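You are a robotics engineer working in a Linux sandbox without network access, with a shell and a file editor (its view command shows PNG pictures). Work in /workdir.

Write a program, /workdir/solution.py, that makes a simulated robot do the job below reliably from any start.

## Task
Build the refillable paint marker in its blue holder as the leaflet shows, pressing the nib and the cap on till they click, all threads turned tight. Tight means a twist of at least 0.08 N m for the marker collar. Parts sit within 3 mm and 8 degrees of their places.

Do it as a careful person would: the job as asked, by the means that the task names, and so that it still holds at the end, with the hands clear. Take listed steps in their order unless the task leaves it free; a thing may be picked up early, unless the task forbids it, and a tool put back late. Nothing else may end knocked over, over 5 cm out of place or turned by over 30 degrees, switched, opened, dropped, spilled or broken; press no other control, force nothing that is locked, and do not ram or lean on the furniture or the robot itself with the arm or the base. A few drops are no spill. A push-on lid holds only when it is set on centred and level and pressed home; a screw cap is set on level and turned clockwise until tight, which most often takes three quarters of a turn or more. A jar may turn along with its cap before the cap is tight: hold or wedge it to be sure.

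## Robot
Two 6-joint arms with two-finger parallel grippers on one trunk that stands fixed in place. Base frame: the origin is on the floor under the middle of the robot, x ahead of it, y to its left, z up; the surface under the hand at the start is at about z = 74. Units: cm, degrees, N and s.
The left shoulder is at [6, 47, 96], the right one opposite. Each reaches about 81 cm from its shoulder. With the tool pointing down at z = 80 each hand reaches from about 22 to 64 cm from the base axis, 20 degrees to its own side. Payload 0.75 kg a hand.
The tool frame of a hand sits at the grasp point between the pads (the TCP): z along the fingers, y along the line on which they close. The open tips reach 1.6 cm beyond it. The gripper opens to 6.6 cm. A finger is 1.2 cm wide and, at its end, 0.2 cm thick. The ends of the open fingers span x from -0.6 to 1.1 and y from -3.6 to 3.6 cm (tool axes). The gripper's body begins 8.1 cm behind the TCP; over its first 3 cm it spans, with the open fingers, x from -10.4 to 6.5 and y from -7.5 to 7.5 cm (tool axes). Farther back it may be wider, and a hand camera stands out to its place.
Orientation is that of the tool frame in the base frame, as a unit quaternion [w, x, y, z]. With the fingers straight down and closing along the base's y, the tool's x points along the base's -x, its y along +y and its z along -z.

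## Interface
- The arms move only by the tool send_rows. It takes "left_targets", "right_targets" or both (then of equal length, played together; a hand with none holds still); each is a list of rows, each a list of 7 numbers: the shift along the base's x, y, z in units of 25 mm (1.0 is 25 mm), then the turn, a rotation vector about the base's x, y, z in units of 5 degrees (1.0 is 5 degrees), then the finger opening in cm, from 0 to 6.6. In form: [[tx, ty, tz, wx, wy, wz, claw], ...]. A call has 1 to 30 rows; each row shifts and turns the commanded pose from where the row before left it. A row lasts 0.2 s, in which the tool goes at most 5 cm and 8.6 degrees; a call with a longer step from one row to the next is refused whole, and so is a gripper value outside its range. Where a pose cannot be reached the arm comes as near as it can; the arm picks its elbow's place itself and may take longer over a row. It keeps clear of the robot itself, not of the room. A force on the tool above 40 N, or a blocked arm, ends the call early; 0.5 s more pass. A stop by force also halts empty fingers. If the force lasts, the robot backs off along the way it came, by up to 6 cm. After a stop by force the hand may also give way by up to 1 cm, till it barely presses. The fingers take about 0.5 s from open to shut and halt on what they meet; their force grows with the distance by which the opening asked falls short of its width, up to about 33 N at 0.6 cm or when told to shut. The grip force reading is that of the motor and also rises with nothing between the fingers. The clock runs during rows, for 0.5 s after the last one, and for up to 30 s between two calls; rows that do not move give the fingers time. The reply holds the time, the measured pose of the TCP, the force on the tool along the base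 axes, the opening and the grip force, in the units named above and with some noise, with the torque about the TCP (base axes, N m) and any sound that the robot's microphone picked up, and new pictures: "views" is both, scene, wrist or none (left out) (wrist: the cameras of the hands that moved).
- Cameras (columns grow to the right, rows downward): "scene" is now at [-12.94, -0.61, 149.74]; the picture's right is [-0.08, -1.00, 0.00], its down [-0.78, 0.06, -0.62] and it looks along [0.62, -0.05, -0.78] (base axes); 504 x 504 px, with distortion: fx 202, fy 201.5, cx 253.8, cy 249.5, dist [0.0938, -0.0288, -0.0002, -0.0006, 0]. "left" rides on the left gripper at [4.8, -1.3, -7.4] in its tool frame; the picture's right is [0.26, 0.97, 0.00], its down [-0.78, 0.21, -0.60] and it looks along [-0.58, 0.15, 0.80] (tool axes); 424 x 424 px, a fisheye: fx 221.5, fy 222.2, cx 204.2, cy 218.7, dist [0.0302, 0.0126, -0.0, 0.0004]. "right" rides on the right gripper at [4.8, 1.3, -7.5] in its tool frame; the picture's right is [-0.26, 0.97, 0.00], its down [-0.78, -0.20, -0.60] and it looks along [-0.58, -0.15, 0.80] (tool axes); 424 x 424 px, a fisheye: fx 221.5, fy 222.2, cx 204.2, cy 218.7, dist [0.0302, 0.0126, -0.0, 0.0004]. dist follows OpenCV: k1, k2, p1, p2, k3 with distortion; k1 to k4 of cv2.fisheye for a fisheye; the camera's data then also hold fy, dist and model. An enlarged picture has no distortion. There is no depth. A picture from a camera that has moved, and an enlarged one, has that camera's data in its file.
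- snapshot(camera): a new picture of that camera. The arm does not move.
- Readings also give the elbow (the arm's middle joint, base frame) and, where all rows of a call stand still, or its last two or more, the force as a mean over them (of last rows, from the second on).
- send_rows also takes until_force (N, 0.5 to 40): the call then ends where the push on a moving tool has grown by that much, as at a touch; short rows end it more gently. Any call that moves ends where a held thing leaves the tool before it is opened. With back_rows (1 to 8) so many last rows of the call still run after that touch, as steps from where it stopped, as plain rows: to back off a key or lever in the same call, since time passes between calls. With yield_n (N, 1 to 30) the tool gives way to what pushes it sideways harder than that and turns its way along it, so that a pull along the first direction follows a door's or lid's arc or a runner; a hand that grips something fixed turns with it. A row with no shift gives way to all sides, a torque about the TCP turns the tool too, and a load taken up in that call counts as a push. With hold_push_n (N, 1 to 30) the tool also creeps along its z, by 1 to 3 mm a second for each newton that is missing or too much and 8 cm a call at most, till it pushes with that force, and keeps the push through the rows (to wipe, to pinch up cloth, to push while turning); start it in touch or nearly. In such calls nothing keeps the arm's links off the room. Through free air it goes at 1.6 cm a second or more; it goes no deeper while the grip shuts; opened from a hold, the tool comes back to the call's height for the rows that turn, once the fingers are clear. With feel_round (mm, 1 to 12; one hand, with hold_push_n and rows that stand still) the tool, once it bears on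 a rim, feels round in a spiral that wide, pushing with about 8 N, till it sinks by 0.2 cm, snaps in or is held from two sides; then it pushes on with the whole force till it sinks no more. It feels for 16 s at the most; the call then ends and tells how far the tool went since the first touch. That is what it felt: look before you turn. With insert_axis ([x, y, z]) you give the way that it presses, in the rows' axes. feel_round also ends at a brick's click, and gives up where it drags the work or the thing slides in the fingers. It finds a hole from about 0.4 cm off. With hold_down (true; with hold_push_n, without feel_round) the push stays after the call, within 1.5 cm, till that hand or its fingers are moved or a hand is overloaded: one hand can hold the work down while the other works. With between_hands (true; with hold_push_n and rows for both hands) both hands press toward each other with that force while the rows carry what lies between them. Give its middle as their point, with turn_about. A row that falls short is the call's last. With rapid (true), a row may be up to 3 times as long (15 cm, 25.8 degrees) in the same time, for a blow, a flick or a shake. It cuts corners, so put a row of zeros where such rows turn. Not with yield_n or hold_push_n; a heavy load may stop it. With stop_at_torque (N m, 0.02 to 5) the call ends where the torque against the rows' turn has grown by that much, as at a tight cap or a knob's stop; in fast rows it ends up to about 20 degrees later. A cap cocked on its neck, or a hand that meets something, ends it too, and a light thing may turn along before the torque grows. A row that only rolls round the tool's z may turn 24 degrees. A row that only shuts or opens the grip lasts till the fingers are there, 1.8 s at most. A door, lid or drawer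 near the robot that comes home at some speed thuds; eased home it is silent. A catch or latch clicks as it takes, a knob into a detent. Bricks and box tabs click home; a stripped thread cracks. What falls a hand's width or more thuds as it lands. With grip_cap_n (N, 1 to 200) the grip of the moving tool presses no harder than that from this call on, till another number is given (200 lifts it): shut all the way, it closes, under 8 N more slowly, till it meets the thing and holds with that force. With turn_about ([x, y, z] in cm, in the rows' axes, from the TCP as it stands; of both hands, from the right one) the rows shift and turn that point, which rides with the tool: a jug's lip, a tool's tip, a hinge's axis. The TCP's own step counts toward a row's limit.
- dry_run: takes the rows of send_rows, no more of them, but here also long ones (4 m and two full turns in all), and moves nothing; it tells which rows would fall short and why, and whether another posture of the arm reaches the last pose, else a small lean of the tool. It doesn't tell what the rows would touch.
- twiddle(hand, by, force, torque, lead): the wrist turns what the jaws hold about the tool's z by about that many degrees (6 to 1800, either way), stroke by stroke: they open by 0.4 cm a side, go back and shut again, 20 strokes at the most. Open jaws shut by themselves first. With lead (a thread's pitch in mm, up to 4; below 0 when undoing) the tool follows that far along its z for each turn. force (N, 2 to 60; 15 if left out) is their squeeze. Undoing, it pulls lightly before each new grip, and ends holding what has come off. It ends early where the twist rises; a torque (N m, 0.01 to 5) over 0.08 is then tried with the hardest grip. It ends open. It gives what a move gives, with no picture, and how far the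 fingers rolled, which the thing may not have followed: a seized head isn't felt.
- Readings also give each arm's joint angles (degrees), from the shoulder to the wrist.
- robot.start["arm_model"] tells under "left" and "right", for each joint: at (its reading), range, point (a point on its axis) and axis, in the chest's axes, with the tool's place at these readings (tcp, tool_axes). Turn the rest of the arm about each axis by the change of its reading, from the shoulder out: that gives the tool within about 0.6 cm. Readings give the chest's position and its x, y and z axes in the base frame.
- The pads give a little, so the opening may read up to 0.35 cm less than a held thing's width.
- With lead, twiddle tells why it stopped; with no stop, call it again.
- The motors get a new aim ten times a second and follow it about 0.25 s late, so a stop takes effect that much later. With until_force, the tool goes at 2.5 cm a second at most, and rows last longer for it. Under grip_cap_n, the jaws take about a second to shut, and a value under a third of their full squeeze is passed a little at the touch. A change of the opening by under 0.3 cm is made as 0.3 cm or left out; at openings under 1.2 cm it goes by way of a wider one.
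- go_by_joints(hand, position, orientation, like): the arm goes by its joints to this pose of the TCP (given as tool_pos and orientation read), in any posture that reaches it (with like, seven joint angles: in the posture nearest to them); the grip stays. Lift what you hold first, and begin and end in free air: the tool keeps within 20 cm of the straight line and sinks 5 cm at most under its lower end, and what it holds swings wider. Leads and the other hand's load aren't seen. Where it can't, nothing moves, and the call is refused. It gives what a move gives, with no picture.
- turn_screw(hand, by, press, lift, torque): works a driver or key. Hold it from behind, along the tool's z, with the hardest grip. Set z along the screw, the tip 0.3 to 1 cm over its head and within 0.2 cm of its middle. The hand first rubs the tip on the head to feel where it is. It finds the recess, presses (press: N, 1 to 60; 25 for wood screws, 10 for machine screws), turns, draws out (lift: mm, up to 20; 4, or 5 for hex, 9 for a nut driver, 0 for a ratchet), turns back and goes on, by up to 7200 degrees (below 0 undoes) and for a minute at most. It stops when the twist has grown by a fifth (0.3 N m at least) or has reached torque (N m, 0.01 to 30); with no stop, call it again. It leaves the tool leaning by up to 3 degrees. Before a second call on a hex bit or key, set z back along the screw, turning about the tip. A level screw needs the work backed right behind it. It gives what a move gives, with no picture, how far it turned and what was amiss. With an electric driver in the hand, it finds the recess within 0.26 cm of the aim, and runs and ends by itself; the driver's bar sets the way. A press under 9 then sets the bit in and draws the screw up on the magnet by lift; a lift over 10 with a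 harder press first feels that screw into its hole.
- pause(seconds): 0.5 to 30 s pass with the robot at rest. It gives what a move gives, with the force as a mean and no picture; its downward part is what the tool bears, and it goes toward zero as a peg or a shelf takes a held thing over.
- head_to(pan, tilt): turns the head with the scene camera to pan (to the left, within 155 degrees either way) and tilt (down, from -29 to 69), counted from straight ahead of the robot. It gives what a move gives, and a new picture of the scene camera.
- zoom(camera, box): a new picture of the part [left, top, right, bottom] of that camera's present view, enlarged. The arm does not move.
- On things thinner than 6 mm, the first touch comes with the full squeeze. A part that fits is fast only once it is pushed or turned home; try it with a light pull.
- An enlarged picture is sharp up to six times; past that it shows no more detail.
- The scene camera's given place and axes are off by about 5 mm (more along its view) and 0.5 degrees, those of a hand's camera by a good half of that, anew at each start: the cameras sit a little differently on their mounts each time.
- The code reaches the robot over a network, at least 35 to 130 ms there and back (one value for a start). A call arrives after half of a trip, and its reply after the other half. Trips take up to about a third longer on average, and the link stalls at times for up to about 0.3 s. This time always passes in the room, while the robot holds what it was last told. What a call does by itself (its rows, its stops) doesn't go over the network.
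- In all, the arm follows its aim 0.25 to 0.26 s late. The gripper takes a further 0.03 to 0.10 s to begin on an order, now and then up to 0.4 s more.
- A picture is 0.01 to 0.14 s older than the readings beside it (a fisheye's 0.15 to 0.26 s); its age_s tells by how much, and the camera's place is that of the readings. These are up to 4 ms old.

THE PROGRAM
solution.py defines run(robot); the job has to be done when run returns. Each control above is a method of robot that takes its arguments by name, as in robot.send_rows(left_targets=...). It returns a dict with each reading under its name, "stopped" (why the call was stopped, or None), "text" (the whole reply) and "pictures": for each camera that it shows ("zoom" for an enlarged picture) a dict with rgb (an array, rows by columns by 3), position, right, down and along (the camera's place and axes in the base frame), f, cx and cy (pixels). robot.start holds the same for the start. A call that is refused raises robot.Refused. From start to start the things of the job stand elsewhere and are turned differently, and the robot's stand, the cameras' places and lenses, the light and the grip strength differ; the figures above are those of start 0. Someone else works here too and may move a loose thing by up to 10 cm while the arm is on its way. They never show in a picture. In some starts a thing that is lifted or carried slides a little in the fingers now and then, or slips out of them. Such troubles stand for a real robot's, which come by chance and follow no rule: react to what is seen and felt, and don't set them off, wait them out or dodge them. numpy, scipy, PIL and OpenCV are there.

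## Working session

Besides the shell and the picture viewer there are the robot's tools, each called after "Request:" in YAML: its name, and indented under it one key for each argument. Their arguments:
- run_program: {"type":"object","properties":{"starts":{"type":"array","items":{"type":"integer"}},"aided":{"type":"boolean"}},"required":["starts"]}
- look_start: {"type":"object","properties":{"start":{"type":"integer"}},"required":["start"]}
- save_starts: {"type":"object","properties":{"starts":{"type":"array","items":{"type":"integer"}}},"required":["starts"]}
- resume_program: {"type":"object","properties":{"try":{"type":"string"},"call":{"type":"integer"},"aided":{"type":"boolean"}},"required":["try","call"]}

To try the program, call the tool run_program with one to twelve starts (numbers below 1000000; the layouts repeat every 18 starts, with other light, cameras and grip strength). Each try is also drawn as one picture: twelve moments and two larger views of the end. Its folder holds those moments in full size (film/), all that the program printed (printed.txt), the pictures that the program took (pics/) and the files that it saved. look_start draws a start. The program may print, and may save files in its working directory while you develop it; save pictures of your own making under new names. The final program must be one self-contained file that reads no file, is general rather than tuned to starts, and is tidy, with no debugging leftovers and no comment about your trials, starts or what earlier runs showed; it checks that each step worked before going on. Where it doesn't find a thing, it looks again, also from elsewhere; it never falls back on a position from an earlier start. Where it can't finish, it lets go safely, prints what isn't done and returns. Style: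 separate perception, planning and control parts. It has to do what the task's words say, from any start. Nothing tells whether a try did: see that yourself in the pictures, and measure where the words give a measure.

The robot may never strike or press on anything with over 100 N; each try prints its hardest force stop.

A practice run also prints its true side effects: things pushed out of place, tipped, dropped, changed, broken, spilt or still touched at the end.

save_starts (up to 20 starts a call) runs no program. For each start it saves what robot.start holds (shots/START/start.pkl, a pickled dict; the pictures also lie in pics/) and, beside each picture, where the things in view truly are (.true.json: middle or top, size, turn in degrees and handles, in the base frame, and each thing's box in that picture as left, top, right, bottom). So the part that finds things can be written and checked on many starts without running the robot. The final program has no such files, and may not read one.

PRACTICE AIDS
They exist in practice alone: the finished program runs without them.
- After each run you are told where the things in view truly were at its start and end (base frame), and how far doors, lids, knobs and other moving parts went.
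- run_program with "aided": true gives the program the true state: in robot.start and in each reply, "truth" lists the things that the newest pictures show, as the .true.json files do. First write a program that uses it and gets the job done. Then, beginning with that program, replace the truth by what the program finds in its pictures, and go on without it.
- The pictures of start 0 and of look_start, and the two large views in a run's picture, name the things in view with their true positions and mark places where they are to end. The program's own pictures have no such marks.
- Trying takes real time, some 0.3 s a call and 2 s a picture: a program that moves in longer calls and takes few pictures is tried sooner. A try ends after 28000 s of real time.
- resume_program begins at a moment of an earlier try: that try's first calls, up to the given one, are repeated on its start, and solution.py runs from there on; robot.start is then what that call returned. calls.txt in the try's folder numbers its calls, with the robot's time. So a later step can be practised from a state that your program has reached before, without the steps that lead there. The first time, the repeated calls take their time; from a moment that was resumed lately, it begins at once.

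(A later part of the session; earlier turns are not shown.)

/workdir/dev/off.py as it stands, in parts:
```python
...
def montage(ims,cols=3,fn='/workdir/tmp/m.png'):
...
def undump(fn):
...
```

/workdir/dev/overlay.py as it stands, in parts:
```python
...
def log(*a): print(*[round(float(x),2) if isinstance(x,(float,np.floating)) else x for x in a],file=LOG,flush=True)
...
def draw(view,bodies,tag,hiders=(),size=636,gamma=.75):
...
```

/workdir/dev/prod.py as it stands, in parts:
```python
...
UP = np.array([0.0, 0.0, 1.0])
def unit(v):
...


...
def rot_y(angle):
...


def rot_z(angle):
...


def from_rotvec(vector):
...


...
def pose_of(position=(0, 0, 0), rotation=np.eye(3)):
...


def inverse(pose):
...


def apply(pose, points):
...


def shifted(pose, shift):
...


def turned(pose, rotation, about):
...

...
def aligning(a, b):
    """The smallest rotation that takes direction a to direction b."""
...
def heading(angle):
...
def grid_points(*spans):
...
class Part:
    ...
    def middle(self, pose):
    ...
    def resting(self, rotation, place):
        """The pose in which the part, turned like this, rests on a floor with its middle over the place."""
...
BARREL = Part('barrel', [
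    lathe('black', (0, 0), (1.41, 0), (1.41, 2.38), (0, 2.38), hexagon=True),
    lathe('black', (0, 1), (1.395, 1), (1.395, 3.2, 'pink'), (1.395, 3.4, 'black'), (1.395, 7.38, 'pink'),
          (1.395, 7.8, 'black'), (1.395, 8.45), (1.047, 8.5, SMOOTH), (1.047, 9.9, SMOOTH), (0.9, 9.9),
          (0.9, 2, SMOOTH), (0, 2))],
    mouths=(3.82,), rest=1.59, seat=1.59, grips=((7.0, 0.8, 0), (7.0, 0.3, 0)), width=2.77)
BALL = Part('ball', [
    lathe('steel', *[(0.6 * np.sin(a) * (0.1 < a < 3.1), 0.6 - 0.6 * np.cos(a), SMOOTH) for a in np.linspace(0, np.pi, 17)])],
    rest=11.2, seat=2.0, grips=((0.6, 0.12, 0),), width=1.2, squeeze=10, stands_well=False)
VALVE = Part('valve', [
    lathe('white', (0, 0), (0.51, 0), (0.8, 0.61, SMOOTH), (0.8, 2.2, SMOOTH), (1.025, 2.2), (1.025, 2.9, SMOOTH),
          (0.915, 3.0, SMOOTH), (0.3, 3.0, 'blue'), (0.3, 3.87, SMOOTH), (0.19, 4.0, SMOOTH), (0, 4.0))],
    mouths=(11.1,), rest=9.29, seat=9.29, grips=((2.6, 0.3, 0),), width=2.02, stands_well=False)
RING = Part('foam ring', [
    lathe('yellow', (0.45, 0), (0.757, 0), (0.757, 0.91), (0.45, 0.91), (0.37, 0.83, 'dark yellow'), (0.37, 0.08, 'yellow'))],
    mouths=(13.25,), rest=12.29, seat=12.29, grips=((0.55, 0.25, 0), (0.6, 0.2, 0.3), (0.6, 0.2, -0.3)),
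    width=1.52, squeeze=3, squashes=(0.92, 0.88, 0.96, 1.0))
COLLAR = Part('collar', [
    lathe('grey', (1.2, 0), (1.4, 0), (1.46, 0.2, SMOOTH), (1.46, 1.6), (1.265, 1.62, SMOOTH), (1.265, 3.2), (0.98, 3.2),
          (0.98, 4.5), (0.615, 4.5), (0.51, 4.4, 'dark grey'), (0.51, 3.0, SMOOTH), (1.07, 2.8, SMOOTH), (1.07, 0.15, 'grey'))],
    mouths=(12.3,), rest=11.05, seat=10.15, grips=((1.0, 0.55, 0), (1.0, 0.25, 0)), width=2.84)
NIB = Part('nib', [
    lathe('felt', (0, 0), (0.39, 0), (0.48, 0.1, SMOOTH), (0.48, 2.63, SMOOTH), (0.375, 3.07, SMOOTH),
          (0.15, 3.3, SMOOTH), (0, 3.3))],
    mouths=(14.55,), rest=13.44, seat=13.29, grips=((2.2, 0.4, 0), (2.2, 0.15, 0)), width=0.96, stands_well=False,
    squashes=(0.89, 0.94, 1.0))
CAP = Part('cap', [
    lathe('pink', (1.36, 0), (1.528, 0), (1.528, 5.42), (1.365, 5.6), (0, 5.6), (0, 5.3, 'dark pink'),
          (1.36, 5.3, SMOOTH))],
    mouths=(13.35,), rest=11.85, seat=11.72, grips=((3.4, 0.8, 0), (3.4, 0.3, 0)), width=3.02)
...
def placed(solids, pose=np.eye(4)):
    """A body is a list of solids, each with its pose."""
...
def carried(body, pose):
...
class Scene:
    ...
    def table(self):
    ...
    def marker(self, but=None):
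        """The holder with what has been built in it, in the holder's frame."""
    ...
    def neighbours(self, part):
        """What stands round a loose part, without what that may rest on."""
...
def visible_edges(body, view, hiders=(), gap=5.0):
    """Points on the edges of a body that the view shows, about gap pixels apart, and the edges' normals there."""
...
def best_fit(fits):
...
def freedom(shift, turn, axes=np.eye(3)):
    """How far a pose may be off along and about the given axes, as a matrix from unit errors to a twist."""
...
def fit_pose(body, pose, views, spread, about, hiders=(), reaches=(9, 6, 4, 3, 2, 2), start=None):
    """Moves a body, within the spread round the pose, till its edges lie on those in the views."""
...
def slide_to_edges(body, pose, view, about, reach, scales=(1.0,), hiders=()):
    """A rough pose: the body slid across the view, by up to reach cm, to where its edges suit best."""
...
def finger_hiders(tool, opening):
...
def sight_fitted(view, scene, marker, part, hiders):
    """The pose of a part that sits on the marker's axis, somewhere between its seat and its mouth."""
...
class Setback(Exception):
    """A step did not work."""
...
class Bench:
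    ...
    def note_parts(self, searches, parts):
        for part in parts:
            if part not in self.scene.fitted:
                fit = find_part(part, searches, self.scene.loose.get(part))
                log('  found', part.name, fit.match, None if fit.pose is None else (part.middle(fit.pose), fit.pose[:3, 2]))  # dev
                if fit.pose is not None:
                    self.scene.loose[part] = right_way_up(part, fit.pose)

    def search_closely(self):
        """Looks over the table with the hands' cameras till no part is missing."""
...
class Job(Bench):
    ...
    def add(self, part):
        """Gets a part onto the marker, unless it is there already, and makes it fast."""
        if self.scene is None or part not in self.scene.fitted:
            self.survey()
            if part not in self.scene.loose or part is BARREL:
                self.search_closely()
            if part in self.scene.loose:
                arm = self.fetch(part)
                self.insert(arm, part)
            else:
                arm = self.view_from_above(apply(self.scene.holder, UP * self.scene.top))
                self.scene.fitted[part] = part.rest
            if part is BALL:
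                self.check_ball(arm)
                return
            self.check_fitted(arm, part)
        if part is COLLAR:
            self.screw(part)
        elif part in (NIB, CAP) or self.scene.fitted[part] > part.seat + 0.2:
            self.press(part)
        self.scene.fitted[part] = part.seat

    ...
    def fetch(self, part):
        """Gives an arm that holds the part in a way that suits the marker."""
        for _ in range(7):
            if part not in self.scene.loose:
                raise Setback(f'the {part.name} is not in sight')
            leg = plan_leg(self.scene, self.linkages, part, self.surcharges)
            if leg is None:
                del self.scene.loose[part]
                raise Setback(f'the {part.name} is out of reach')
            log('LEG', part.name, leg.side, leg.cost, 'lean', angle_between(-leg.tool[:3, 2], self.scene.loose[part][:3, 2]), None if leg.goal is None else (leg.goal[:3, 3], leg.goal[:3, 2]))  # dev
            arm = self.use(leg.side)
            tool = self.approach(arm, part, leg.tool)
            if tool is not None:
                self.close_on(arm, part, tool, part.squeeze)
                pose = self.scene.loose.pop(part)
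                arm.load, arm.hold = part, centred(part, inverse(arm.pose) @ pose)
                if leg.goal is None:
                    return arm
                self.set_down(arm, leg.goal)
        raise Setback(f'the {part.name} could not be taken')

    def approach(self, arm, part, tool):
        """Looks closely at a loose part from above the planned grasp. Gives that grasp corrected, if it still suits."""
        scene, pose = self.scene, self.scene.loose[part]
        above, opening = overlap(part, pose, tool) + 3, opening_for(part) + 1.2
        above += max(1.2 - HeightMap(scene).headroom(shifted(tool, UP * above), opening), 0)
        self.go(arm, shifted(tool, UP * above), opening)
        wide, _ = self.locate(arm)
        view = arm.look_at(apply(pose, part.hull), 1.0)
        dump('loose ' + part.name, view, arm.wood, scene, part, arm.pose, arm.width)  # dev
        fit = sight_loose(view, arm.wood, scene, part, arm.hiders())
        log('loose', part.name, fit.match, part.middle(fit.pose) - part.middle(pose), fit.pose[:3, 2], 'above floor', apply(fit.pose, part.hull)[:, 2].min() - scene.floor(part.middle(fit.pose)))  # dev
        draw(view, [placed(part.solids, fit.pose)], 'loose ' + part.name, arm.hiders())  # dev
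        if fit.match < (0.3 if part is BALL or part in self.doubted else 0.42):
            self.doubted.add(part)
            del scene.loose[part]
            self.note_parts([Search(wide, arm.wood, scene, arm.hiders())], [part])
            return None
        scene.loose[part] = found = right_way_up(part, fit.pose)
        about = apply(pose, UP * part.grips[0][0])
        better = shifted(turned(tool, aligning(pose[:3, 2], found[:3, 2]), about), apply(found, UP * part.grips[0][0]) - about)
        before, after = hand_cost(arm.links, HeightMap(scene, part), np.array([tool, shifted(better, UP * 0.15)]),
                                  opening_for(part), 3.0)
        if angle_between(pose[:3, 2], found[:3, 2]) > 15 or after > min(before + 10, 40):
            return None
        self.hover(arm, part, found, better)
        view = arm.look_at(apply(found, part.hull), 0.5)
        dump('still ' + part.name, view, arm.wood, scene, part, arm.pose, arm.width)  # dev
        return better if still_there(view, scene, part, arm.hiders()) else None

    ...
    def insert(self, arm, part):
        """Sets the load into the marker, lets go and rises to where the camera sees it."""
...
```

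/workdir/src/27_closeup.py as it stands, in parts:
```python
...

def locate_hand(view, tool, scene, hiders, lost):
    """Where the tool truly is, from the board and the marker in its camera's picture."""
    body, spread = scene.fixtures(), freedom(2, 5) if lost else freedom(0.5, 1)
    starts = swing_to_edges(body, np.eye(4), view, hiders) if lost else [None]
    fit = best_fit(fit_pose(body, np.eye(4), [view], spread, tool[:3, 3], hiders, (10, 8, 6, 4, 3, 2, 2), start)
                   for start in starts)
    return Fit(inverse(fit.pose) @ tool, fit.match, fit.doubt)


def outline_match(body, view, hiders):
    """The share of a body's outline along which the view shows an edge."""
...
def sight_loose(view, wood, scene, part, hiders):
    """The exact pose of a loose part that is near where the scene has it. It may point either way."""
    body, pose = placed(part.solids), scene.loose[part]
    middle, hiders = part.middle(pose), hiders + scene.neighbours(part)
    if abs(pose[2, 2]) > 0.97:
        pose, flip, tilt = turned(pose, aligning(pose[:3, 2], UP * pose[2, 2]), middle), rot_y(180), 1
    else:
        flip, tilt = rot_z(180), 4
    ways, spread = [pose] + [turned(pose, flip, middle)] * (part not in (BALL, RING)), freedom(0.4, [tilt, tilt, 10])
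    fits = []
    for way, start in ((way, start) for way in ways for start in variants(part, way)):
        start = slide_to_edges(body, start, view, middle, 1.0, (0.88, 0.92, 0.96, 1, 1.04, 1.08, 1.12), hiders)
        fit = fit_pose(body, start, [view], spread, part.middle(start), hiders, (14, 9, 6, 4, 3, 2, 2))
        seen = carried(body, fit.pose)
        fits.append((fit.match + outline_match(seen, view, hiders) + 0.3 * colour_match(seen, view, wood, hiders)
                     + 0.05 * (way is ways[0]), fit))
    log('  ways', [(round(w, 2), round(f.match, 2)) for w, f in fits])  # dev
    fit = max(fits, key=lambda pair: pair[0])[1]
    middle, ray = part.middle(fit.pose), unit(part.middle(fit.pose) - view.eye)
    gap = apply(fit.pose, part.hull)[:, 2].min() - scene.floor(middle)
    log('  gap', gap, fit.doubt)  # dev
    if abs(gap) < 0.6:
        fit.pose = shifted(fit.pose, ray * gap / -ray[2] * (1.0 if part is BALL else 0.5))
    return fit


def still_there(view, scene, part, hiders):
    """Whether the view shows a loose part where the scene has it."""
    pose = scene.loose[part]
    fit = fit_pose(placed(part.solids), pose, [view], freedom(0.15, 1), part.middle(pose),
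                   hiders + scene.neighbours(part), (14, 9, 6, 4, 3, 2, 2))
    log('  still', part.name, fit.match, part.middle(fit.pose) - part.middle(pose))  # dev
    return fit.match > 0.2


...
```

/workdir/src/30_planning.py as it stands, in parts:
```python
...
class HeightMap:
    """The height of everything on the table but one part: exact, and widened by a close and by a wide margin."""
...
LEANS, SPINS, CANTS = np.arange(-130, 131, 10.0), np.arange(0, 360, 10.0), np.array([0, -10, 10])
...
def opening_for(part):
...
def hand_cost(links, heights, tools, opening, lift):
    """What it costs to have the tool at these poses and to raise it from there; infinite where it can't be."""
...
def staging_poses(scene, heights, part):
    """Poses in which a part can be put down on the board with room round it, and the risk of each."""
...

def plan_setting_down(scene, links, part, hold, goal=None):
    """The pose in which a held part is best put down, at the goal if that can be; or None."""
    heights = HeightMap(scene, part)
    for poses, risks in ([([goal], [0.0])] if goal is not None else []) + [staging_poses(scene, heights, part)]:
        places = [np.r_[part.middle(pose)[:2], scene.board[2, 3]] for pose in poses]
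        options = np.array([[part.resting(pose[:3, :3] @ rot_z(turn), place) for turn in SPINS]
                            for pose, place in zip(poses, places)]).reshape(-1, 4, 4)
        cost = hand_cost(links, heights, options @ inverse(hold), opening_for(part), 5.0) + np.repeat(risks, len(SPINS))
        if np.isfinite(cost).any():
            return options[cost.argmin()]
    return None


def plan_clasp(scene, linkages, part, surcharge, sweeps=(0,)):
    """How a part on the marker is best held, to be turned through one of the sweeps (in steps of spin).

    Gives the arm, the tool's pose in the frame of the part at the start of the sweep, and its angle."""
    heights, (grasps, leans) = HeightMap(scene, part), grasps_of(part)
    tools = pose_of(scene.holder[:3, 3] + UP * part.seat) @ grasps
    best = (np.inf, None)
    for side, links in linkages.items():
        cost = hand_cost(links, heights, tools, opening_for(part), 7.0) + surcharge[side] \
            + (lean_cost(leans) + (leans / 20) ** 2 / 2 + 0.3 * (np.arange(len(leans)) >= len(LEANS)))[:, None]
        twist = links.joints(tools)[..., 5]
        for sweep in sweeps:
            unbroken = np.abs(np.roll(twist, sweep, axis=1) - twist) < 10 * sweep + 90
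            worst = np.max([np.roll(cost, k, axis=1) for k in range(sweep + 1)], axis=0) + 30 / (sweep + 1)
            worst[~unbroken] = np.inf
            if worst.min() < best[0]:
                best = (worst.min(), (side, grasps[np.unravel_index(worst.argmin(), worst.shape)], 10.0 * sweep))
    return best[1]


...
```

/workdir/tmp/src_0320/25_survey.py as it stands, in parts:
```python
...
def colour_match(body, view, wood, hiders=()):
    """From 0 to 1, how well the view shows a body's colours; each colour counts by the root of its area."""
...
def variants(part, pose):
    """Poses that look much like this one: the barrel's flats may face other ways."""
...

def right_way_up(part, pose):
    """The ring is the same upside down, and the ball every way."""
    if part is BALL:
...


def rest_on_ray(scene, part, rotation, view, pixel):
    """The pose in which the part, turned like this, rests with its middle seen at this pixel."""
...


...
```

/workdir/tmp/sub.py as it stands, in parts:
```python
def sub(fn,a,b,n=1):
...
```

View /workdir/tmp/m.png

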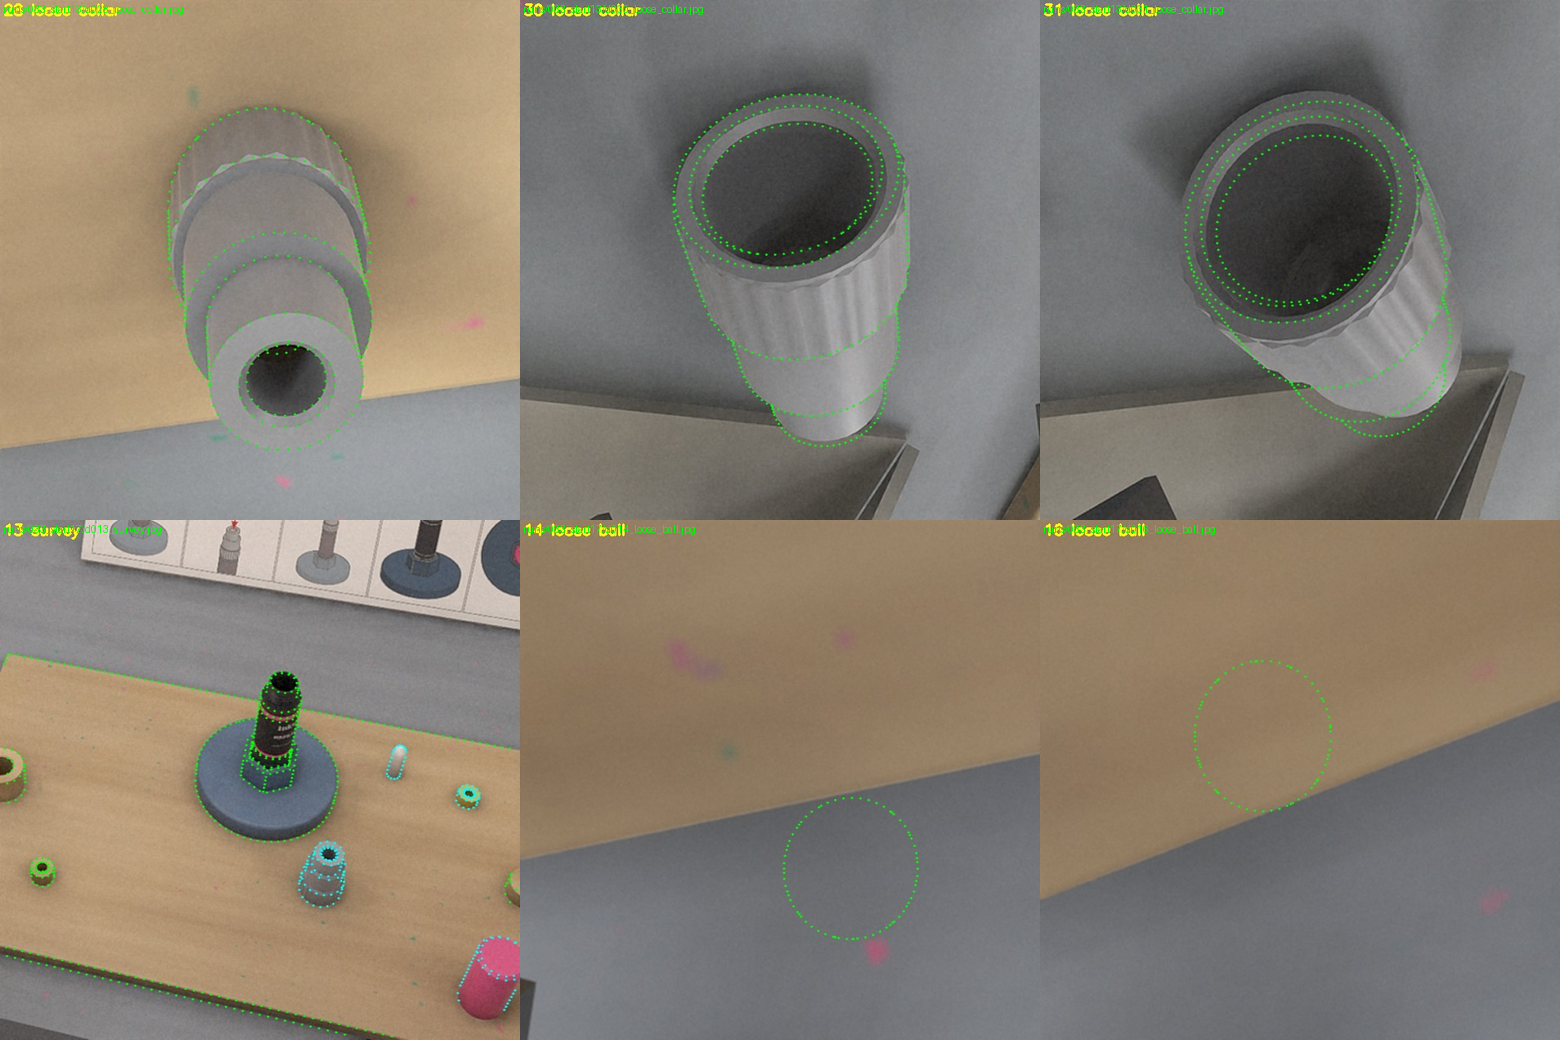

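View /workdir/runs/033_start17/film.png

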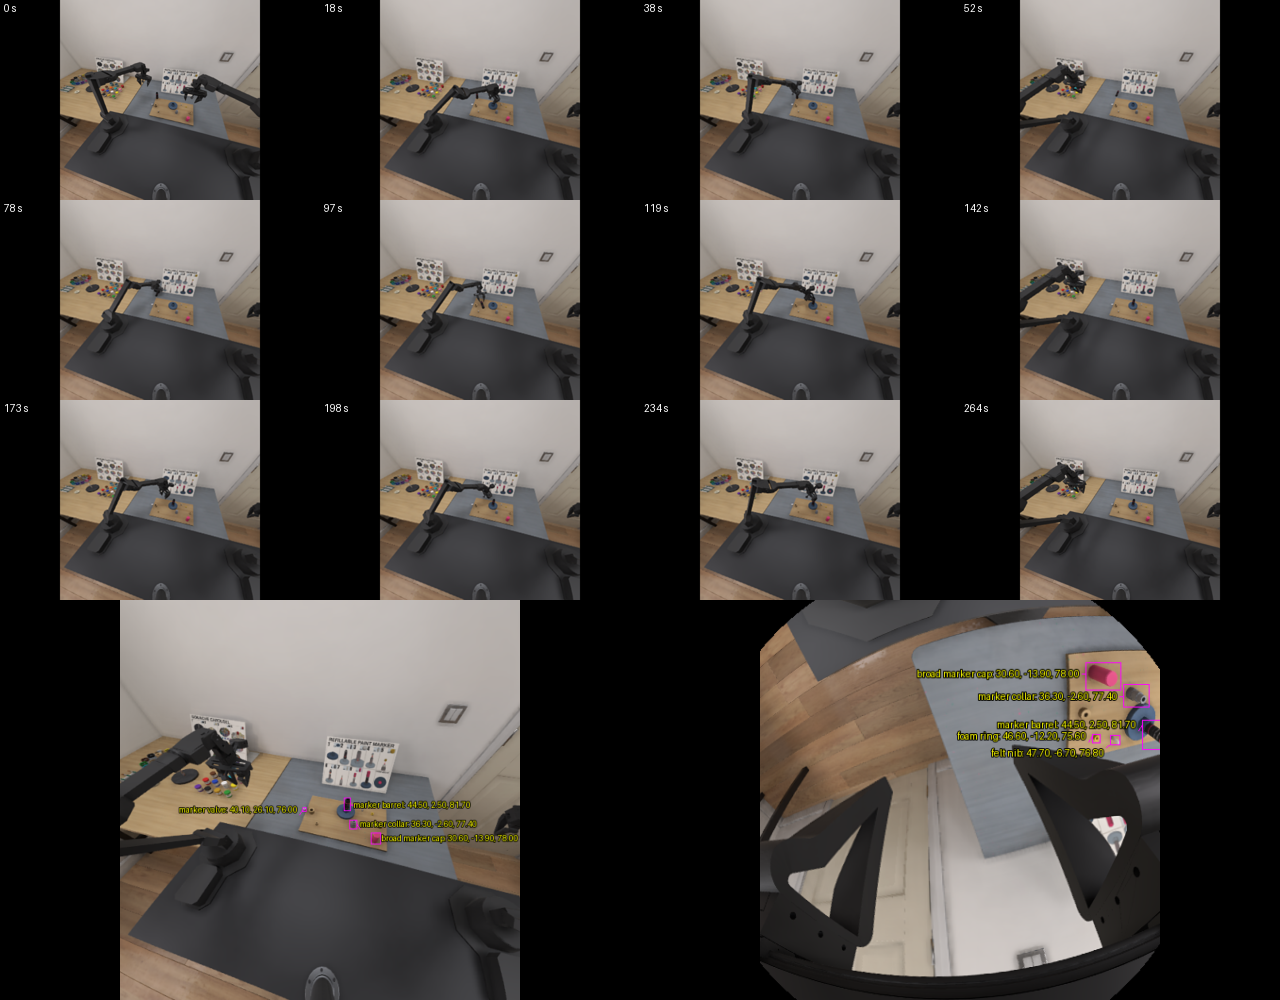

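```bash
cd /workdir && cp -r src tmp/src_0440 && cat tmp/sub.py && cat dev/off.py && cat tmp/c1.py && sed -n '/LEG collar/,/DONE collar/p' runs/033_start13/log.txt | grep -E "LEG|loose|ways|found collar|gap" | cut -c1-170 | head -30
```

```text
def sub(fn,a,b,n=1):
    fn='/workdir/src/'+fn if not fn.startswith('/') else fn
    import glob; fn=glob.glob(fn+'*')[0]
    s=open(fn).read(); assert s.count(a)>=1,(fn,a); open(fn,'w').write(s.replace(a,b) if n==0 else s.replace(a,b,n))
import os; os.chdir('/workdir/tmp')
exec(open('/workdir/dev/prod.py').read()); exec(open('/workdir/dev/overlay.py').read())
import json,glob
def loadpic(fn):
    fn=fn.replace('.png','').replace('.json','')
    d=json.load(open(fn+'.json')); d['rgb']=cv2.imread(fn+'.png')[...,::-1].copy(); return d
def montage(ims,cols=3,fn='/workdir/tmp/m.png'):
    h=max(i.shape[0] for i in ims); w=max(i.shape[1] for i in ims)
    M=np.zeros((h*((len(ims)+cols-1)//cols),w*cols,3),np.uint8)
    for k,i in enumerate(ims): M[k//cols*h:k//cols*h+i.shape[0],k%cols*w:k%cols*w+i.shape[1]]=i
    cv2.imwrite(fn,M[...,::-1])
def true_pose(t,part):
    c=np.array(t['centre']); return c,t['tilt'],t['yaw']
def dataset():
    for fn in sorted(glob.glob('/workdir/runs/00[89]_start*/rec.pkl'),key=lambda f:int(f.split('start')[1].split('/')[0])):
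        R=pickle.load(open(fn,'rb')); n=int(fn.split('start')[1].split('/')[0])
        yield n,{t['name'].split()[-1]:t for t in R[0][1]['truth']},[View(R[1][1]['pictures']['scene'])]+[View(r['pictures']['zoom']) for t,r in R[2:]]
def undump(fn):
    class U(pickle.Unpickler):
        def persistent_load(s,k): return [p for p in PARTS if p.name==k][0]
        def find_class(s,m,n): return globals()[n] if n in('Scene','Solid','Block','Fit') else super().find_class(m,n)
    v,more=U(open(fn,'rb')).load()
    def mk(v):
        view=View.__new__(View); view.__dict__.update(v)
        smooth=cv2.GaussianBlur(view.rgb.astype(np.float32),(0,0),1.0); view.slopes=[cv2.Sobel(smooth,cv2.CV_32F,1-k,k,scale=0.125) for k in (0,1)]
        return view
    return ([mk(w) for w in v] if isinstance(v,list) else mk(v),*more)
def load_job(fn):
    class U(pickle.Unpickler):
        def persistent_load(s,k): return None if k in('robot','refused') else [p for p in PARTS if p.name==k][0]
        def find_class(s,m,n): return globals().get(n,Job) if 'run_path' in m else super().find_class(m,n)
    return U(open(fn,'rb')).load()[1][0]
exec(open('/workdir/dev/off.py').read())
ims=[]
for fn in sys.argv[1:]:
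    view,wood,scene,part,tool,width=undump('/workdir/runs/'+fn)
    hid=finger_hiders(tool,width)
    fit=sight_loose(view,wood,scene,part,hid)
    P,N=visible_edges(placed(part.solids,fit.pose),view,hid); px=view.project(P); off,st=view.find_edges(px,N,2)
    print(fit.match,view.scale(fit.pose[:3,3]),'weak',np.mean(st<=1.3),'off',np.mean((st>1.3)&(np.abs(off)>=1)))
    g=view.rgb.astype(float); g=np.clip((g-g.mean())*2.2+128,0,255).astype(np.uint8)
    im=cv2.resize(g,(848,848),interpolation=cv2.INTER_CUBIC)
    for u,o,s in zip(px,off,st): cv2.circle(im,tuple(np.round(((u+.5)*2-.5)*16).astype(int)),22,(255,0,0) if s<=1.3 else (0,255,0) if abs(o)<1 else (255,255,0),-1,cv2.LINE_AA,4)
    ims.append(im)
montage(ims,2)
LEG collar right 1.44 lean 20.73 None
  ways [(1.73, 0.74), (0.7, 0.27)]
  gap 0.04 [0.01 0.   0.03 0.11 0.2  9.99]
loose collar 0.74 [-0.08  0.06  0.02] [-0. -0.  1.] above floor 0.02
  found collar 0.19 (array([53.04, -9.3 , 75.7 ]), array([-0.36,  0.93,  0.  ]))
LEG collar right 8.94 lean 120.0 (array([ 41.17, -10.5 ,  76.89]), array([ 0.87, -0.5 ,  0.  ]))
  ways [(1.28, 0.39), (0.93, 0.27)]
  gap -0.08 [0.01 0.02 0.02 1.11 3.85 0.31]
loose collar 0.39 [ 0.04 -0.14 -0.08] [-0.27  0.96 -0.05] above floor -0.04
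  found collar 0.22 (array([53.36, -9.08, 75.68]), array([-0.14,  0.99,  0.  ]))
LEG collar right 7.59 lean 130.0 (array([ 41.17, -10.5 ,  76.89]), array([ 0.87, -0.5 ,  0.  ]))
  ways [(0.86, 0.29), (0.63, 0.18)]
  gap -0.38 [0.01 0.03 0.02 0.77 3.94 0.35]
loose collar 0.29 [-0.16  0.03 -0.2 ] [-0.18  0.98 -0.02] above floor -0.19
  found collar 0.18 None
  found collar 0.18 (array([53.05, -9.31, 75.69]), array([-0.36,  0.93, -0.  ]))
LEG collar right 8.91 lean 120.0 (array([ 41.17, -10.5 ,  76.89]), array([ 0.87, -0.5 ,  0.  ]))
  ways [(1.37, 0.44), (0.96, 0.26)]
  gap 0.07 [0.01 0.02 0.02 1.1  3.86 0.35]
loose collar 0.44 [ 0.05 -0.13 -0.02] [-0.26  0.96 -0.08] above floor 0.03
LEG collar right 2.48 lean 50.0 None
  ways [(2.01, 0.85), (0.97, 0.42)]
  gap 0.03 [0.   0.   0.02 3.4  2.13 0.29]
loose collar 0.85 [ 0.43  0.06 -0.12] [ 0.85 -0.53 -0.06] above floor 0.01
```

```bash
cd /workdir && export OMP_NUM_THREADS=1 && cat > tmp/c2.py <<'E'
exec(open('/workdir/dev/off.py').read())
ims=[]
for fn in sys.argv[1:]:
    view,wood,scene,part,tool,width=undump('/workdir/runs/'+fn)
    hid=finger_hiders(tool,width)+scene.neighbours(part)
    pose=scene.loose[part]; middle=part.middle(pose); body=placed(part.solids); side=unit(np.cross(UP,pose[:3,2]))
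    res=[]
    for yaw in (-14,-7,0,7,14):
        for tip in (0,7):
            start=turned(pose,rot_z(yaw)@from_rotvec(side*tip),middle)
            start=slide_to_edges(body,start,view,middle,1.0,(0.88,0.92,0.96,1,1.04,1.08,1.12),hid)
            fit=fit_pose(body,start,[view],freedom(0.4,[4,4,10]),part.middle(start),hid,(14,9,6,4,3,2,2))
            res.append(fit); print(yaw,tip,round(fit.match,2),fit.pose[:3,2],part.middle(fit.pose))
    ims.append(draw(view,[placed(part.solids,best_fit(res).pose)],None,hid))
montage(ims,3)
E
python3 tmp/c2.py 033_start13/v030_loose_collar.pkl 033_start13/v031_loose_collar.pkl 033_start13/v033_loose_collar.pkl
```

```text
-14 0 0.23 [-0.1   0.99 -0.02] [53.36 -9.23 75.64]
-14 7 0.31 [-0.18  0.97 -0.15] [53.21 -8.98 75.05]
-7 0 0.71 [-0.25  0.96 -0.12] [53.09 -9.47 75.65]
-7 7 0.72 [-0.25  0.96 -0.12] [53.09 -9.47 75.65]
0 0 0.39 [-0.27  0.96 -0.05] [53.07 -9.4  75.58]
0 7 0.72 [-0.25  0.96 -0.12] [53.09 -9.47 75.65]
7 0 0.22 [-0.43  0.9  -0.05] [52.66 -9.33 75.44]
7 7 0.2 [-0.48  0.87 -0.14] [ 52.51 -10.1   75.96]
14 0 0.19 [-0.58  0.81 -0.02] [52.46 -8.2  73.26]
14 7 0.18 [-0.53  0.83 -0.16] [52.31 -9.94 75.62]
-14 0 0.21 [ 0.13  0.99 -0.04] [53.69 -7.62 73.92]
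-14 7 0.21 [ 0.1   0.98 -0.16] [53.72 -8.65 74.3 ]
-7 0 0.24 [-0.05  1.   -0.  ] [53.55 -9.03 75.56]
-7 7 0.25 [-0.08  0.99 -0.14] [53.36 -8.67 74.84]
0 0 0.29 [-0.18  0.98 -0.02] [53.19 -8.76 75.29]
0 7 0.68 [-0.26  0.96 -0.12] [53.09 -9.5  75.64]
7 0 0.29 [-0.25  0.97 -0.01] [53.13 -9.38 75.65]
7 7 0.68 [-0.26  0.96 -0.12] [53.09 -9.5  75.64]
14 0 0.24 [-0.39  0.92  0.03] [ 52.7  -10.06  76.34]
14 7 0.23 [-0.4   0.91 -0.11] [ 52.69 -10.67  76.32]
-14 0 0.24 [-0.1   0.99 -0.02] [53.39 -9.27 75.74]
-14 7 0.74 [-0.25  0.96 -0.12] [53.13 -9.55 75.78]
-7 0 0.74 [-0.25  0.96 -0.12] [53.13 -9.55 75.78]
-7 7 0.74 [-0.25  0.96 -0.12] [53.13 -9.55 75.78]
0 0 0.44 [-0.26  0.96 -0.08] [53.11 -9.48 75.71]
0 7 0.35 [-0.32  0.94 -0.11] [ 53.02 -10.03  76.29]
7 0 0.21 [-0.47  0.88 -0.04] [52.52 -9.27 75.44]
7 7 0.22 [-0.4   0.91 -0.09] [52.88 -9.81 75.9 ]
14 0 0.2 [-0.59  0.81 -0.02] [52.53 -8.24 73.37]
14 7 0.2 [-0.55  0.82 -0.17] [52.42 -8.8  74.28]
```

```bash
cd /workdir && export OMP_NUM_THREADS=1 && cat > tmp/e1.py <<'E'
exec(open('/workdir/tmp/sub.py').read())
s=open('/workdir/src/27_closeup.py').read()
a=s.index("    if abs(pose[2, 2]) > 0.97:"); b=s.index("    log('  ways'")
sub('27', s[a:b], '''    standing = abs(pose[2, 2]) > 0.97
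    if standing:
        pose = turned(pose, aligning(pose[:3, 2], UP * pose[2, 2]), middle)
    flipped = turned(pose, rot_y(180) if standing else rot_z(180), middle)
    ways = [(pose, 0.05)] + [(flipped, 0.0)] * (part not in (BALL, RING))
    spread = freedom(0.4, [1, 1, 10] if standing else [4, 4, 10])

    def rated(start, bonus):
        start = slide_to_edges(body, start, view, middle, 1.0, np.linspace(0.88, 1.12, 7), hiders)
        fit = fit_pose(body, start, [view], spread, part.middle(start), hiders, FAR_REACHES)
        seen = carried(body, fit.pose)
        return fit.match + outline_match(seen, view, hiders) + 0.3 * colour_match(seen, view, wood, hiders) + bonus, fit

    fits = [rated(start, bonus) for way, bonus in ways for start in variants(part, way)]
    if not standing and best_fit(fit for _, fit in fits).match < 0.6:
        side = unit(np.cross(UP, pose[:3, 2]))
        fits += [rated(turned(way, rot_z(yaw) @ from_rotvec(side * tip), middle), bonus)
                 for way, bonus in ways for yaw, tip in grid_points((-8, 8, 3), (-7, 7, 3))]
''')
sub('27', "hiders + scene.neighbours(part), (14, 9, 6, 4, 3, 2, 2))", "hiders + scene.neighbours(part), FAR_REACHES)")
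sub('27', "def locate_hand(", "FAR_REACHES = (14, 9, 6, 4, 3, 2, 2)\n\n\ndef locate_hand(")
# ring direction
s=open('/workdir/src/25_survey.py').read()
a=s.index("def right_way_up"); b=s.index("def rest_on_ray")
sub('25', s[a:b], '''def right_way_up(part, pose, upward):
    """The ball is the same every way, and the ring upside down: its top is the end that points more upward."""
    if part is BALL:
        return pose_of(part.middle(pose) - UP * part.radius)
    if part is RING and pose[:3, 2] @ upward < 0:
        return turned(pose, from_rotvec(pose[:3, 0] * 180), part.middle(pose))
    return pose


''')
sub('50', "right_way_up(part, fit.pose)\n\n    def search_closely", "right_way_up(part, fit.pose, UP - heading(0) / 2)\n\n    def search_closely")
sub('50', "found = right_way_up(part, fit.pose)", "found = right_way_up(part, fit.pose, pose[:3, 2])")
# setting down
s=open('/workdir/src/30_planning.py').read()
a=s.index("def plan_setting_down"); b=s.index("def plan_clasp")
sub('30', s[a:b], '''def plan_setting_down(scene, links, part, hold, goal=None):
    """The pose in which a held part is best let go on the board, at the goal if that can be; or None.

    Where the fingers would meet the board before the part does, it is let go a little higher."""
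    heights = HeightMap(scene, part)
    for poses, risks in ([([goal], [0.0])] if goal is not None else []) + [staging_poses(scene, heights, part)]:
        places = [np.r_[part.middle(pose)[:2], scene.board[2, 3]] for pose in poses]
        options = np.array([[part.resting(pose[:3, :3] @ rot_z(turn), place) for turn in SPINS]
                            for pose, place in zip(poses, places)]).reshape(-1, 4, 4)
        for gap in (0, 0.15, 0.3, 0.6):
            tools = shifted(options, UP * gap) @ inverse(hold)
            cost = hand_cost(links, heights, tools, opening_for(part), 5.0) + np.repeat(risks, len(SPINS))
            if np.isfinite(cost).any():
                return tools[cost.argmin()] @ hold
    return None


''')
# a part that is nowhere on the table may have fallen into place
sub('50', '''            if part in self.scene.loose:
                arm = self.fetch(part)
                self.insert(arm, part)
''', '''            arm = self.fetch(part)
            if arm:
                self.insert(arm, part)
''')
sub('50', '''        """Gives an arm that holds the part in a way that suits the marker."""
        for _ in range(7):
            if part not in self.scene.loose:
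                raise Setback(f'the {part.name} is not in sight')
''', '''        """Gives an arm that holds the part in a way that suits the marker, or None if it isn't on the table."""
        for _ in range(7):
            if part not in self.scene.loose:
                return None
''')
E
python3 tmp/e1.py && python3 build.py dev && python3 tmp/c1.py 033_start13/v030_loose_collar.pkl 033_start13/v031_loose_collar.pkl 033_start13/v033_loose_collar.pkl; awk 'length>120 && !/# dev$/ {print FILENAME": "FNR": "length}' src/*.py
```

```text
0.7186813186813187 59.078596583756024 weak 0.20659340659340658 off 0.07912087912087912
0.6823529411764706 67.96701672707695 weak 0.242 off 0.082
0.7402597402597403 59.2838184794579 weak 0.1960352422907489 off 0.33259911894273125
src/10_models.py: 202: 126
src/10_models.py: 209: 126
src/10_models.py: 213: 121
src/10_models.py: 214: 128
src/10_models.py: 277: 123
src/10_models.py: 291: 121
src/20_perception.py: 47: 121
src/20_perception.py: 88: 125
src/20_perception.py: 223: 121
src/25_survey.py: 49: 123
src/25_survey.py: 67: 121
src/25_survey.py: 81: 122
src/25_survey.py: 91: 122
src/25_survey.py: 127: 124
src/25_survey.py: 159: 124
src/25_survey.py: 194: 127
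src/25_survey.py: 226: 121
src/27_closeup.py: 79: 131
src/27_closeup.py: 105: 123
src/27_closeup.py: 120: 121
src/30_planning.py: 19: 123
src/30_planning.py: 20: 125
src/30_planning.py: 23: 124
src/30_planning.py: 79: 122
src/30_planning.py: 87: 121
src/40_control.py: 106: 121
src/40_control.py: 207: 121
src/50_job.py: 56: 136
src/50_job.py: 82: 122
src/50_job.py: 83: 123
src/50_job.py: 296: 127
src/50_job.py: 382: 137
src/50_job.py: 422: 132
src/50_job.py: 475: 121
src/50_job.py: 491: 121
```

```bash
cd /workdir && export OMP_NUM_THREADS=1 && cat stats.sh && ./stats.sh runs/030*/log.txt runs/033*/log.txt | cut -c1-150; cat > tmp/fp.py <<'E'
exec(open('/workdir/dev/off.py').read())
import collections
R=collections.defaultdict(list)
nxt={BARREL:VALVE,VALVE:RING,RING:COLLAR,COLLAR:NIB,NIB:CAP}
for d in sorted(glob.glob('/workdir/runs/030_start*')):
    seen=set()
    for fn in sorted(glob.glob(d+'/v*_fitted_*.pkl'))[::-1]:
        view,scene,marker,part,tool,width=undump(fn)
        if part in seen: continue
        seen.add(part)
        hid=finger_hiders(tool,width)
        wood=np.median(np.log(view.rgb.reshape(-1,3)+6.),axis=0)
        fit=sight_fitted(view,scene,marker,part,hid)
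        body=placed(part.solids,fit.pose)
        R[part.name,'there'].append(round(fit.match,2))
        if part in nxt:
            scene.fitted[part]=apply(inverse(marker),fit.pose[:3,3])[2]
            p=nxt[part]; scene.fitted[p]=p.rest
            fit=sight_fitted(view,scene,marker,p,hid)
            R[p.name,'absent'].append(round(fit.match,2))
for k in sorted(R): print(k,sorted(R[k]))
E
python3 tmp/fp.py
```

```text
#!/bin/bash
# stats.sh logs... : lowest matches per kind
for key in loose held fitted still found; do echo "--$key"; grep -h -E "^ *$key " "$@" | sed 's/foam ring/ring/' | awk '{print $2,$3}' | sort -k1,1 -k2,2n | awk '{n[$1]++; if(n[$1]<=9) a[$1]=a[$1]" "$2} END{for(k in a) print k,"n="n[k],a[k]}'; done
for key in marker board holder bore; do echo -n "--$key "; grep -h -E "^$key " "$@" | awk '{print $2}' | sort -n | head -12 | tr '\n' ' '; echo; done
echo -n "--loc "; grep -h -E "^loc " "$@" | awk '{print $3}' | sort -n | head -15 | tr '\n' ' '; echo
--loose
barrel n=34  0.58 0.6 0.6 0.62 0.65 0.65 0.66 0.66 0.66
cap n=23  0.03 0.71 0.77 0.79 0.79 0.8 0.81 0.84 0.84
ball n=36  0.0 0.03 0.07 0.08 0.09 0.09 0.09 0.1 0.45
ring n=27  0.79 0.84 0.87 0.89 0.9 0.9 0.9 0.91 0.91
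valve n=24  0.84 0.85 0.87 0.92 0.92 0.93 0.93 0.93 0.94
nib n=20  0.84 0.87 0.88 0.88 0.89 0.91 0.92 0.92 0.93
collar n=31  0.01 0.29 0.35 0.39 0.39 0.4 0.42 0.44 0.45
--held
barrel n=50  0.55 0.57 0.59 0.61 0.61 0.61 0.61 0.61 0.61
cap n=38  0.65 0.68 0.68 0.69 0.69 0.7 0.72 0.75 0.76
ball n=17  0.62 0.66 0.69 0.7 0.74 0.74 0.76 0.8 0.8
ring n=36  0.76 0.78 0.8 0.81 0.81 0.81 0.82 0.82 0.82
valve n=36  0.65 0.71 0.73 0.74 0.75 0.76 0.77 0.77 0.77
nib n=34  0.73 0.75 0.75 0.76 0.77 0.78 0.8 0.8 0.8
collar n=39  0.53 0.59 0.63 0.63 0.68 0.7 0.71 0.71 0.72
--fitted
barrel n=20  0.56 0.56 0.57 0.59 0.63 0.63 0.64 0.64 0.65
cap n=47  0.66 0.76 0.76 0.77 0.77 0.79 0.8 0.8 0.8
ring n=16  0.85 0.86 0.87 0.88 0.88 0.88 0.89 0.89 0.9
valve n=16  0.86 0.93 0.94 0.94 0.94 0.95 0.96 0.96 0.96
nib n=48  0.79 0.87 0.87 0.88 0.89 0.89 0.89 0.89 0.89
collar n=220  0.59 0.62 0.62 0.63 0.63 0.63 0.63 0.63 0.63
--still
barrel n=32  0.54 0.59 0.62 0.63 0.63 0.64 0.65 0.66 0.66
cap n=22  0.74 0.76 0.77 0.8 0.81 0.81 0.82 0.82 0.82
ball n=23  0.37 0.56 0.63 0.64 0.64 0.65 0.65 0.66 0.66
ring n=24  0.78 0.84 0.86 0.86 0.88 0.88 0.89 0.9 0.9
valve n=24  0.08 0.83 0.86 0.89 0.89 0.89 0.91 0.91 0.92
nib n=20  0.85 0.88 0.92 0.92 0.92 0.93 0.94 0.94 0.95
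collar n=23  0.41 0.47 0.65 0.67 0.69 0.69 0.69 0.69 0.7
--found
barrel n=28  0.24 0.29 0.34 0.36 0.36 0.36 0.37 0.39 0.4
cap n=177  0.18 0.37 0.37 0.38 0.38 0.38 0.38 0.38 0.41
ball n=121  0.18 0.18 0.18 0.18 0.18 0.18 0.18 0.18 0.18
ring n=112  0.35 0.43 0.43 0.44 0.44 0.44 0.44 0.44 0.45
valve n=92  0.18 0.18 0.18 0.18 0.18 0.18 0.31 0.32 0.35
nib n=160  0.18 0.18 0.18 0.18 0.23 0.26 0.27 0.33 0.33
collar n=141  0.18 0.18 0.18 0.18 0.19 0.22 0.24 0.24 0.25
--marker 0.57 0.57 0.58 0.59 0.59 0.6 0.6 0.6 0.61 0.61 0.61 0.61 
--board 0.58 0.65 0.72 0.73 0.73 0.76 0.77 0.78 0.82 0.82 0.83 0.83 
--holder 0.6 0.61 0.63 0.63 0.64 0.65 0.67 0.68 0.69 0.7 0.71 0.71 
--bore 0.02 0.02 0.02 0.02 0.03 0.03 0.03 0.04 0.05 0.06 0.06 0.06 
--loc 0.0 0.0 0.49 0.51 0.52 0.52 0.56 0.57 0.57 0.58 0.58 0.59 0.6 0.6 0.61 
('barrel', 'there') [0.56, 0.59, 0.63, 0.63, 0.64, 0.65, 0.66, 0.66, 0.68, 0.68, 0.69, 0.7]
('cap', 'absent') [0.08, 0.09, 0.1, 0.1, 0.1, 0.11, 0.11, 0.12, 0.12, 0.13, 0.13, 0.14]
('cap', 'there') [0.76, 0.77, 0.81, 0.81, 0.81, 0.82, 0.83, 0.86, 0.86, 0.86, 0.87, 0.91]
('collar', 'absent') [0.1, 0.11, 0.11, 0.11, 0.12, 0.13, 0.13, 0.14, 0.15, 0.15, 0.16, 0.19]
('collar', 'there') [0.65, 0.67, 0.67, 0.67, 0.71, 0.71, 0.72, 0.73, 0.75, 0.75, 0.76, 0.79]
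('foam ring', 'absent') [0.07, 0.08, 0.09, 0.09, 0.1, 0.1, 0.1, 0.11, 0.12, 0.14, 0.15, 0.15]
('foam ring', 'there') [0.85, 0.86, 0.87, 0.88, 0.88, 0.88, 0.9, 0.9, 0.92, 0.92, 0.93, 0.95]
('nib', 'absent') [0.11, 0.17, 0.17, 0.19, 0.19, 0.2, 0.23, 0.25, 0.28, 0.29, 0.32, 0.6]
('nib', 'there') [0.79, 0.87, 0.87, 0.88, 0.91, 0.91, 0.91, 0.91, 0.92, 0.92, 0.92, 0.93]
('valve', 'absent') [0.16, 0.19, 0.2, 0.23, 0.23, 0.24, 0.24, 0.26, 0.27, 0.28, 0.3, 0.34]
('valve', 'there') [0.86, 0.94, 0.94, 0.95, 0.96, 0.96, 0.97, 0.98, 0.98, 1.0, 1.0, 1.0]
```

```bash
cd /workdir && export OMP_NUM_THREADS=1 && cat > tmp/fp2.py <<'E'
exec(open('/workdir/dev/off.py').read())
ims=[]
for d in sorted(glob.glob('/workdir/runs/030_start*')):
    fn=sorted(glob.glob(d+'/v*_fitted_collar.pkl'))[-1]
    view,scene,marker,part,tool,width=undump(fn)
    hid=finger_hiders(tool,width)
    fit=sight_fitted(view,scene,marker,part,hid)
    scene.fitted[part]=apply(inverse(marker),fit.pose[:3,3])[2]
    p=NIB; scene.fitted[p]=p.rest
    fit=sight_fitted(view,scene,marker,p,hid)
    print(d,fit.match,apply(inverse(marker),fit.pose[:3,3]),len(visible_edges(placed(p.solids,fit.pose),view,hid+carried(scene.marker(p),marker))[0]))
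    if fit.match>.28: ims.append(draw(view,[placed(p.solids,fit.pose),carried(scene.marker(p),marker)],None,hid,size=500))
montage(ims,3)
E
python3 tmp/fp2.py
```

```text
/workdir/runs/030_start36 0.25 [-0.    0.   13.32] 33
/workdir/runs/030_start37 0.22727272727272727 [ 0.01 -0.01 13.88] 44
/workdir/runs/030_start38 0.6 [-0.01 -0.   13.94] 20
/workdir/runs/030_start39 0.1111111111111111 [ 0.   -0.   13.39] 36
/workdir/runs/030_start40 0.2777777777777778 [-0.   -0.   13.49] 18
/workdir/runs/030_start41 0.19047619047619047 [-0.   -0.   13.42] 42
/workdir/runs/030_start42 0.2926829268292683 [-0.01  0.01 13.34] 41
/workdir/runs/030_start43 0.2 [ 0.01  0.01 13.7 ] 45
/workdir/runs/030_start44 0.16666666666666666 [-0.01  0.02 14.29] 18
/workdir/runs/030_start45 0.19047619047619047 [-0.01 -0.02 13.75] 42
/workdir/runs/030_start47 0.16666666666666666 [-0.    0.   13.17] 30
/workdir/runs/030_start60 0.3157894736842105 [ 0.   -0.   13.36] 38
```

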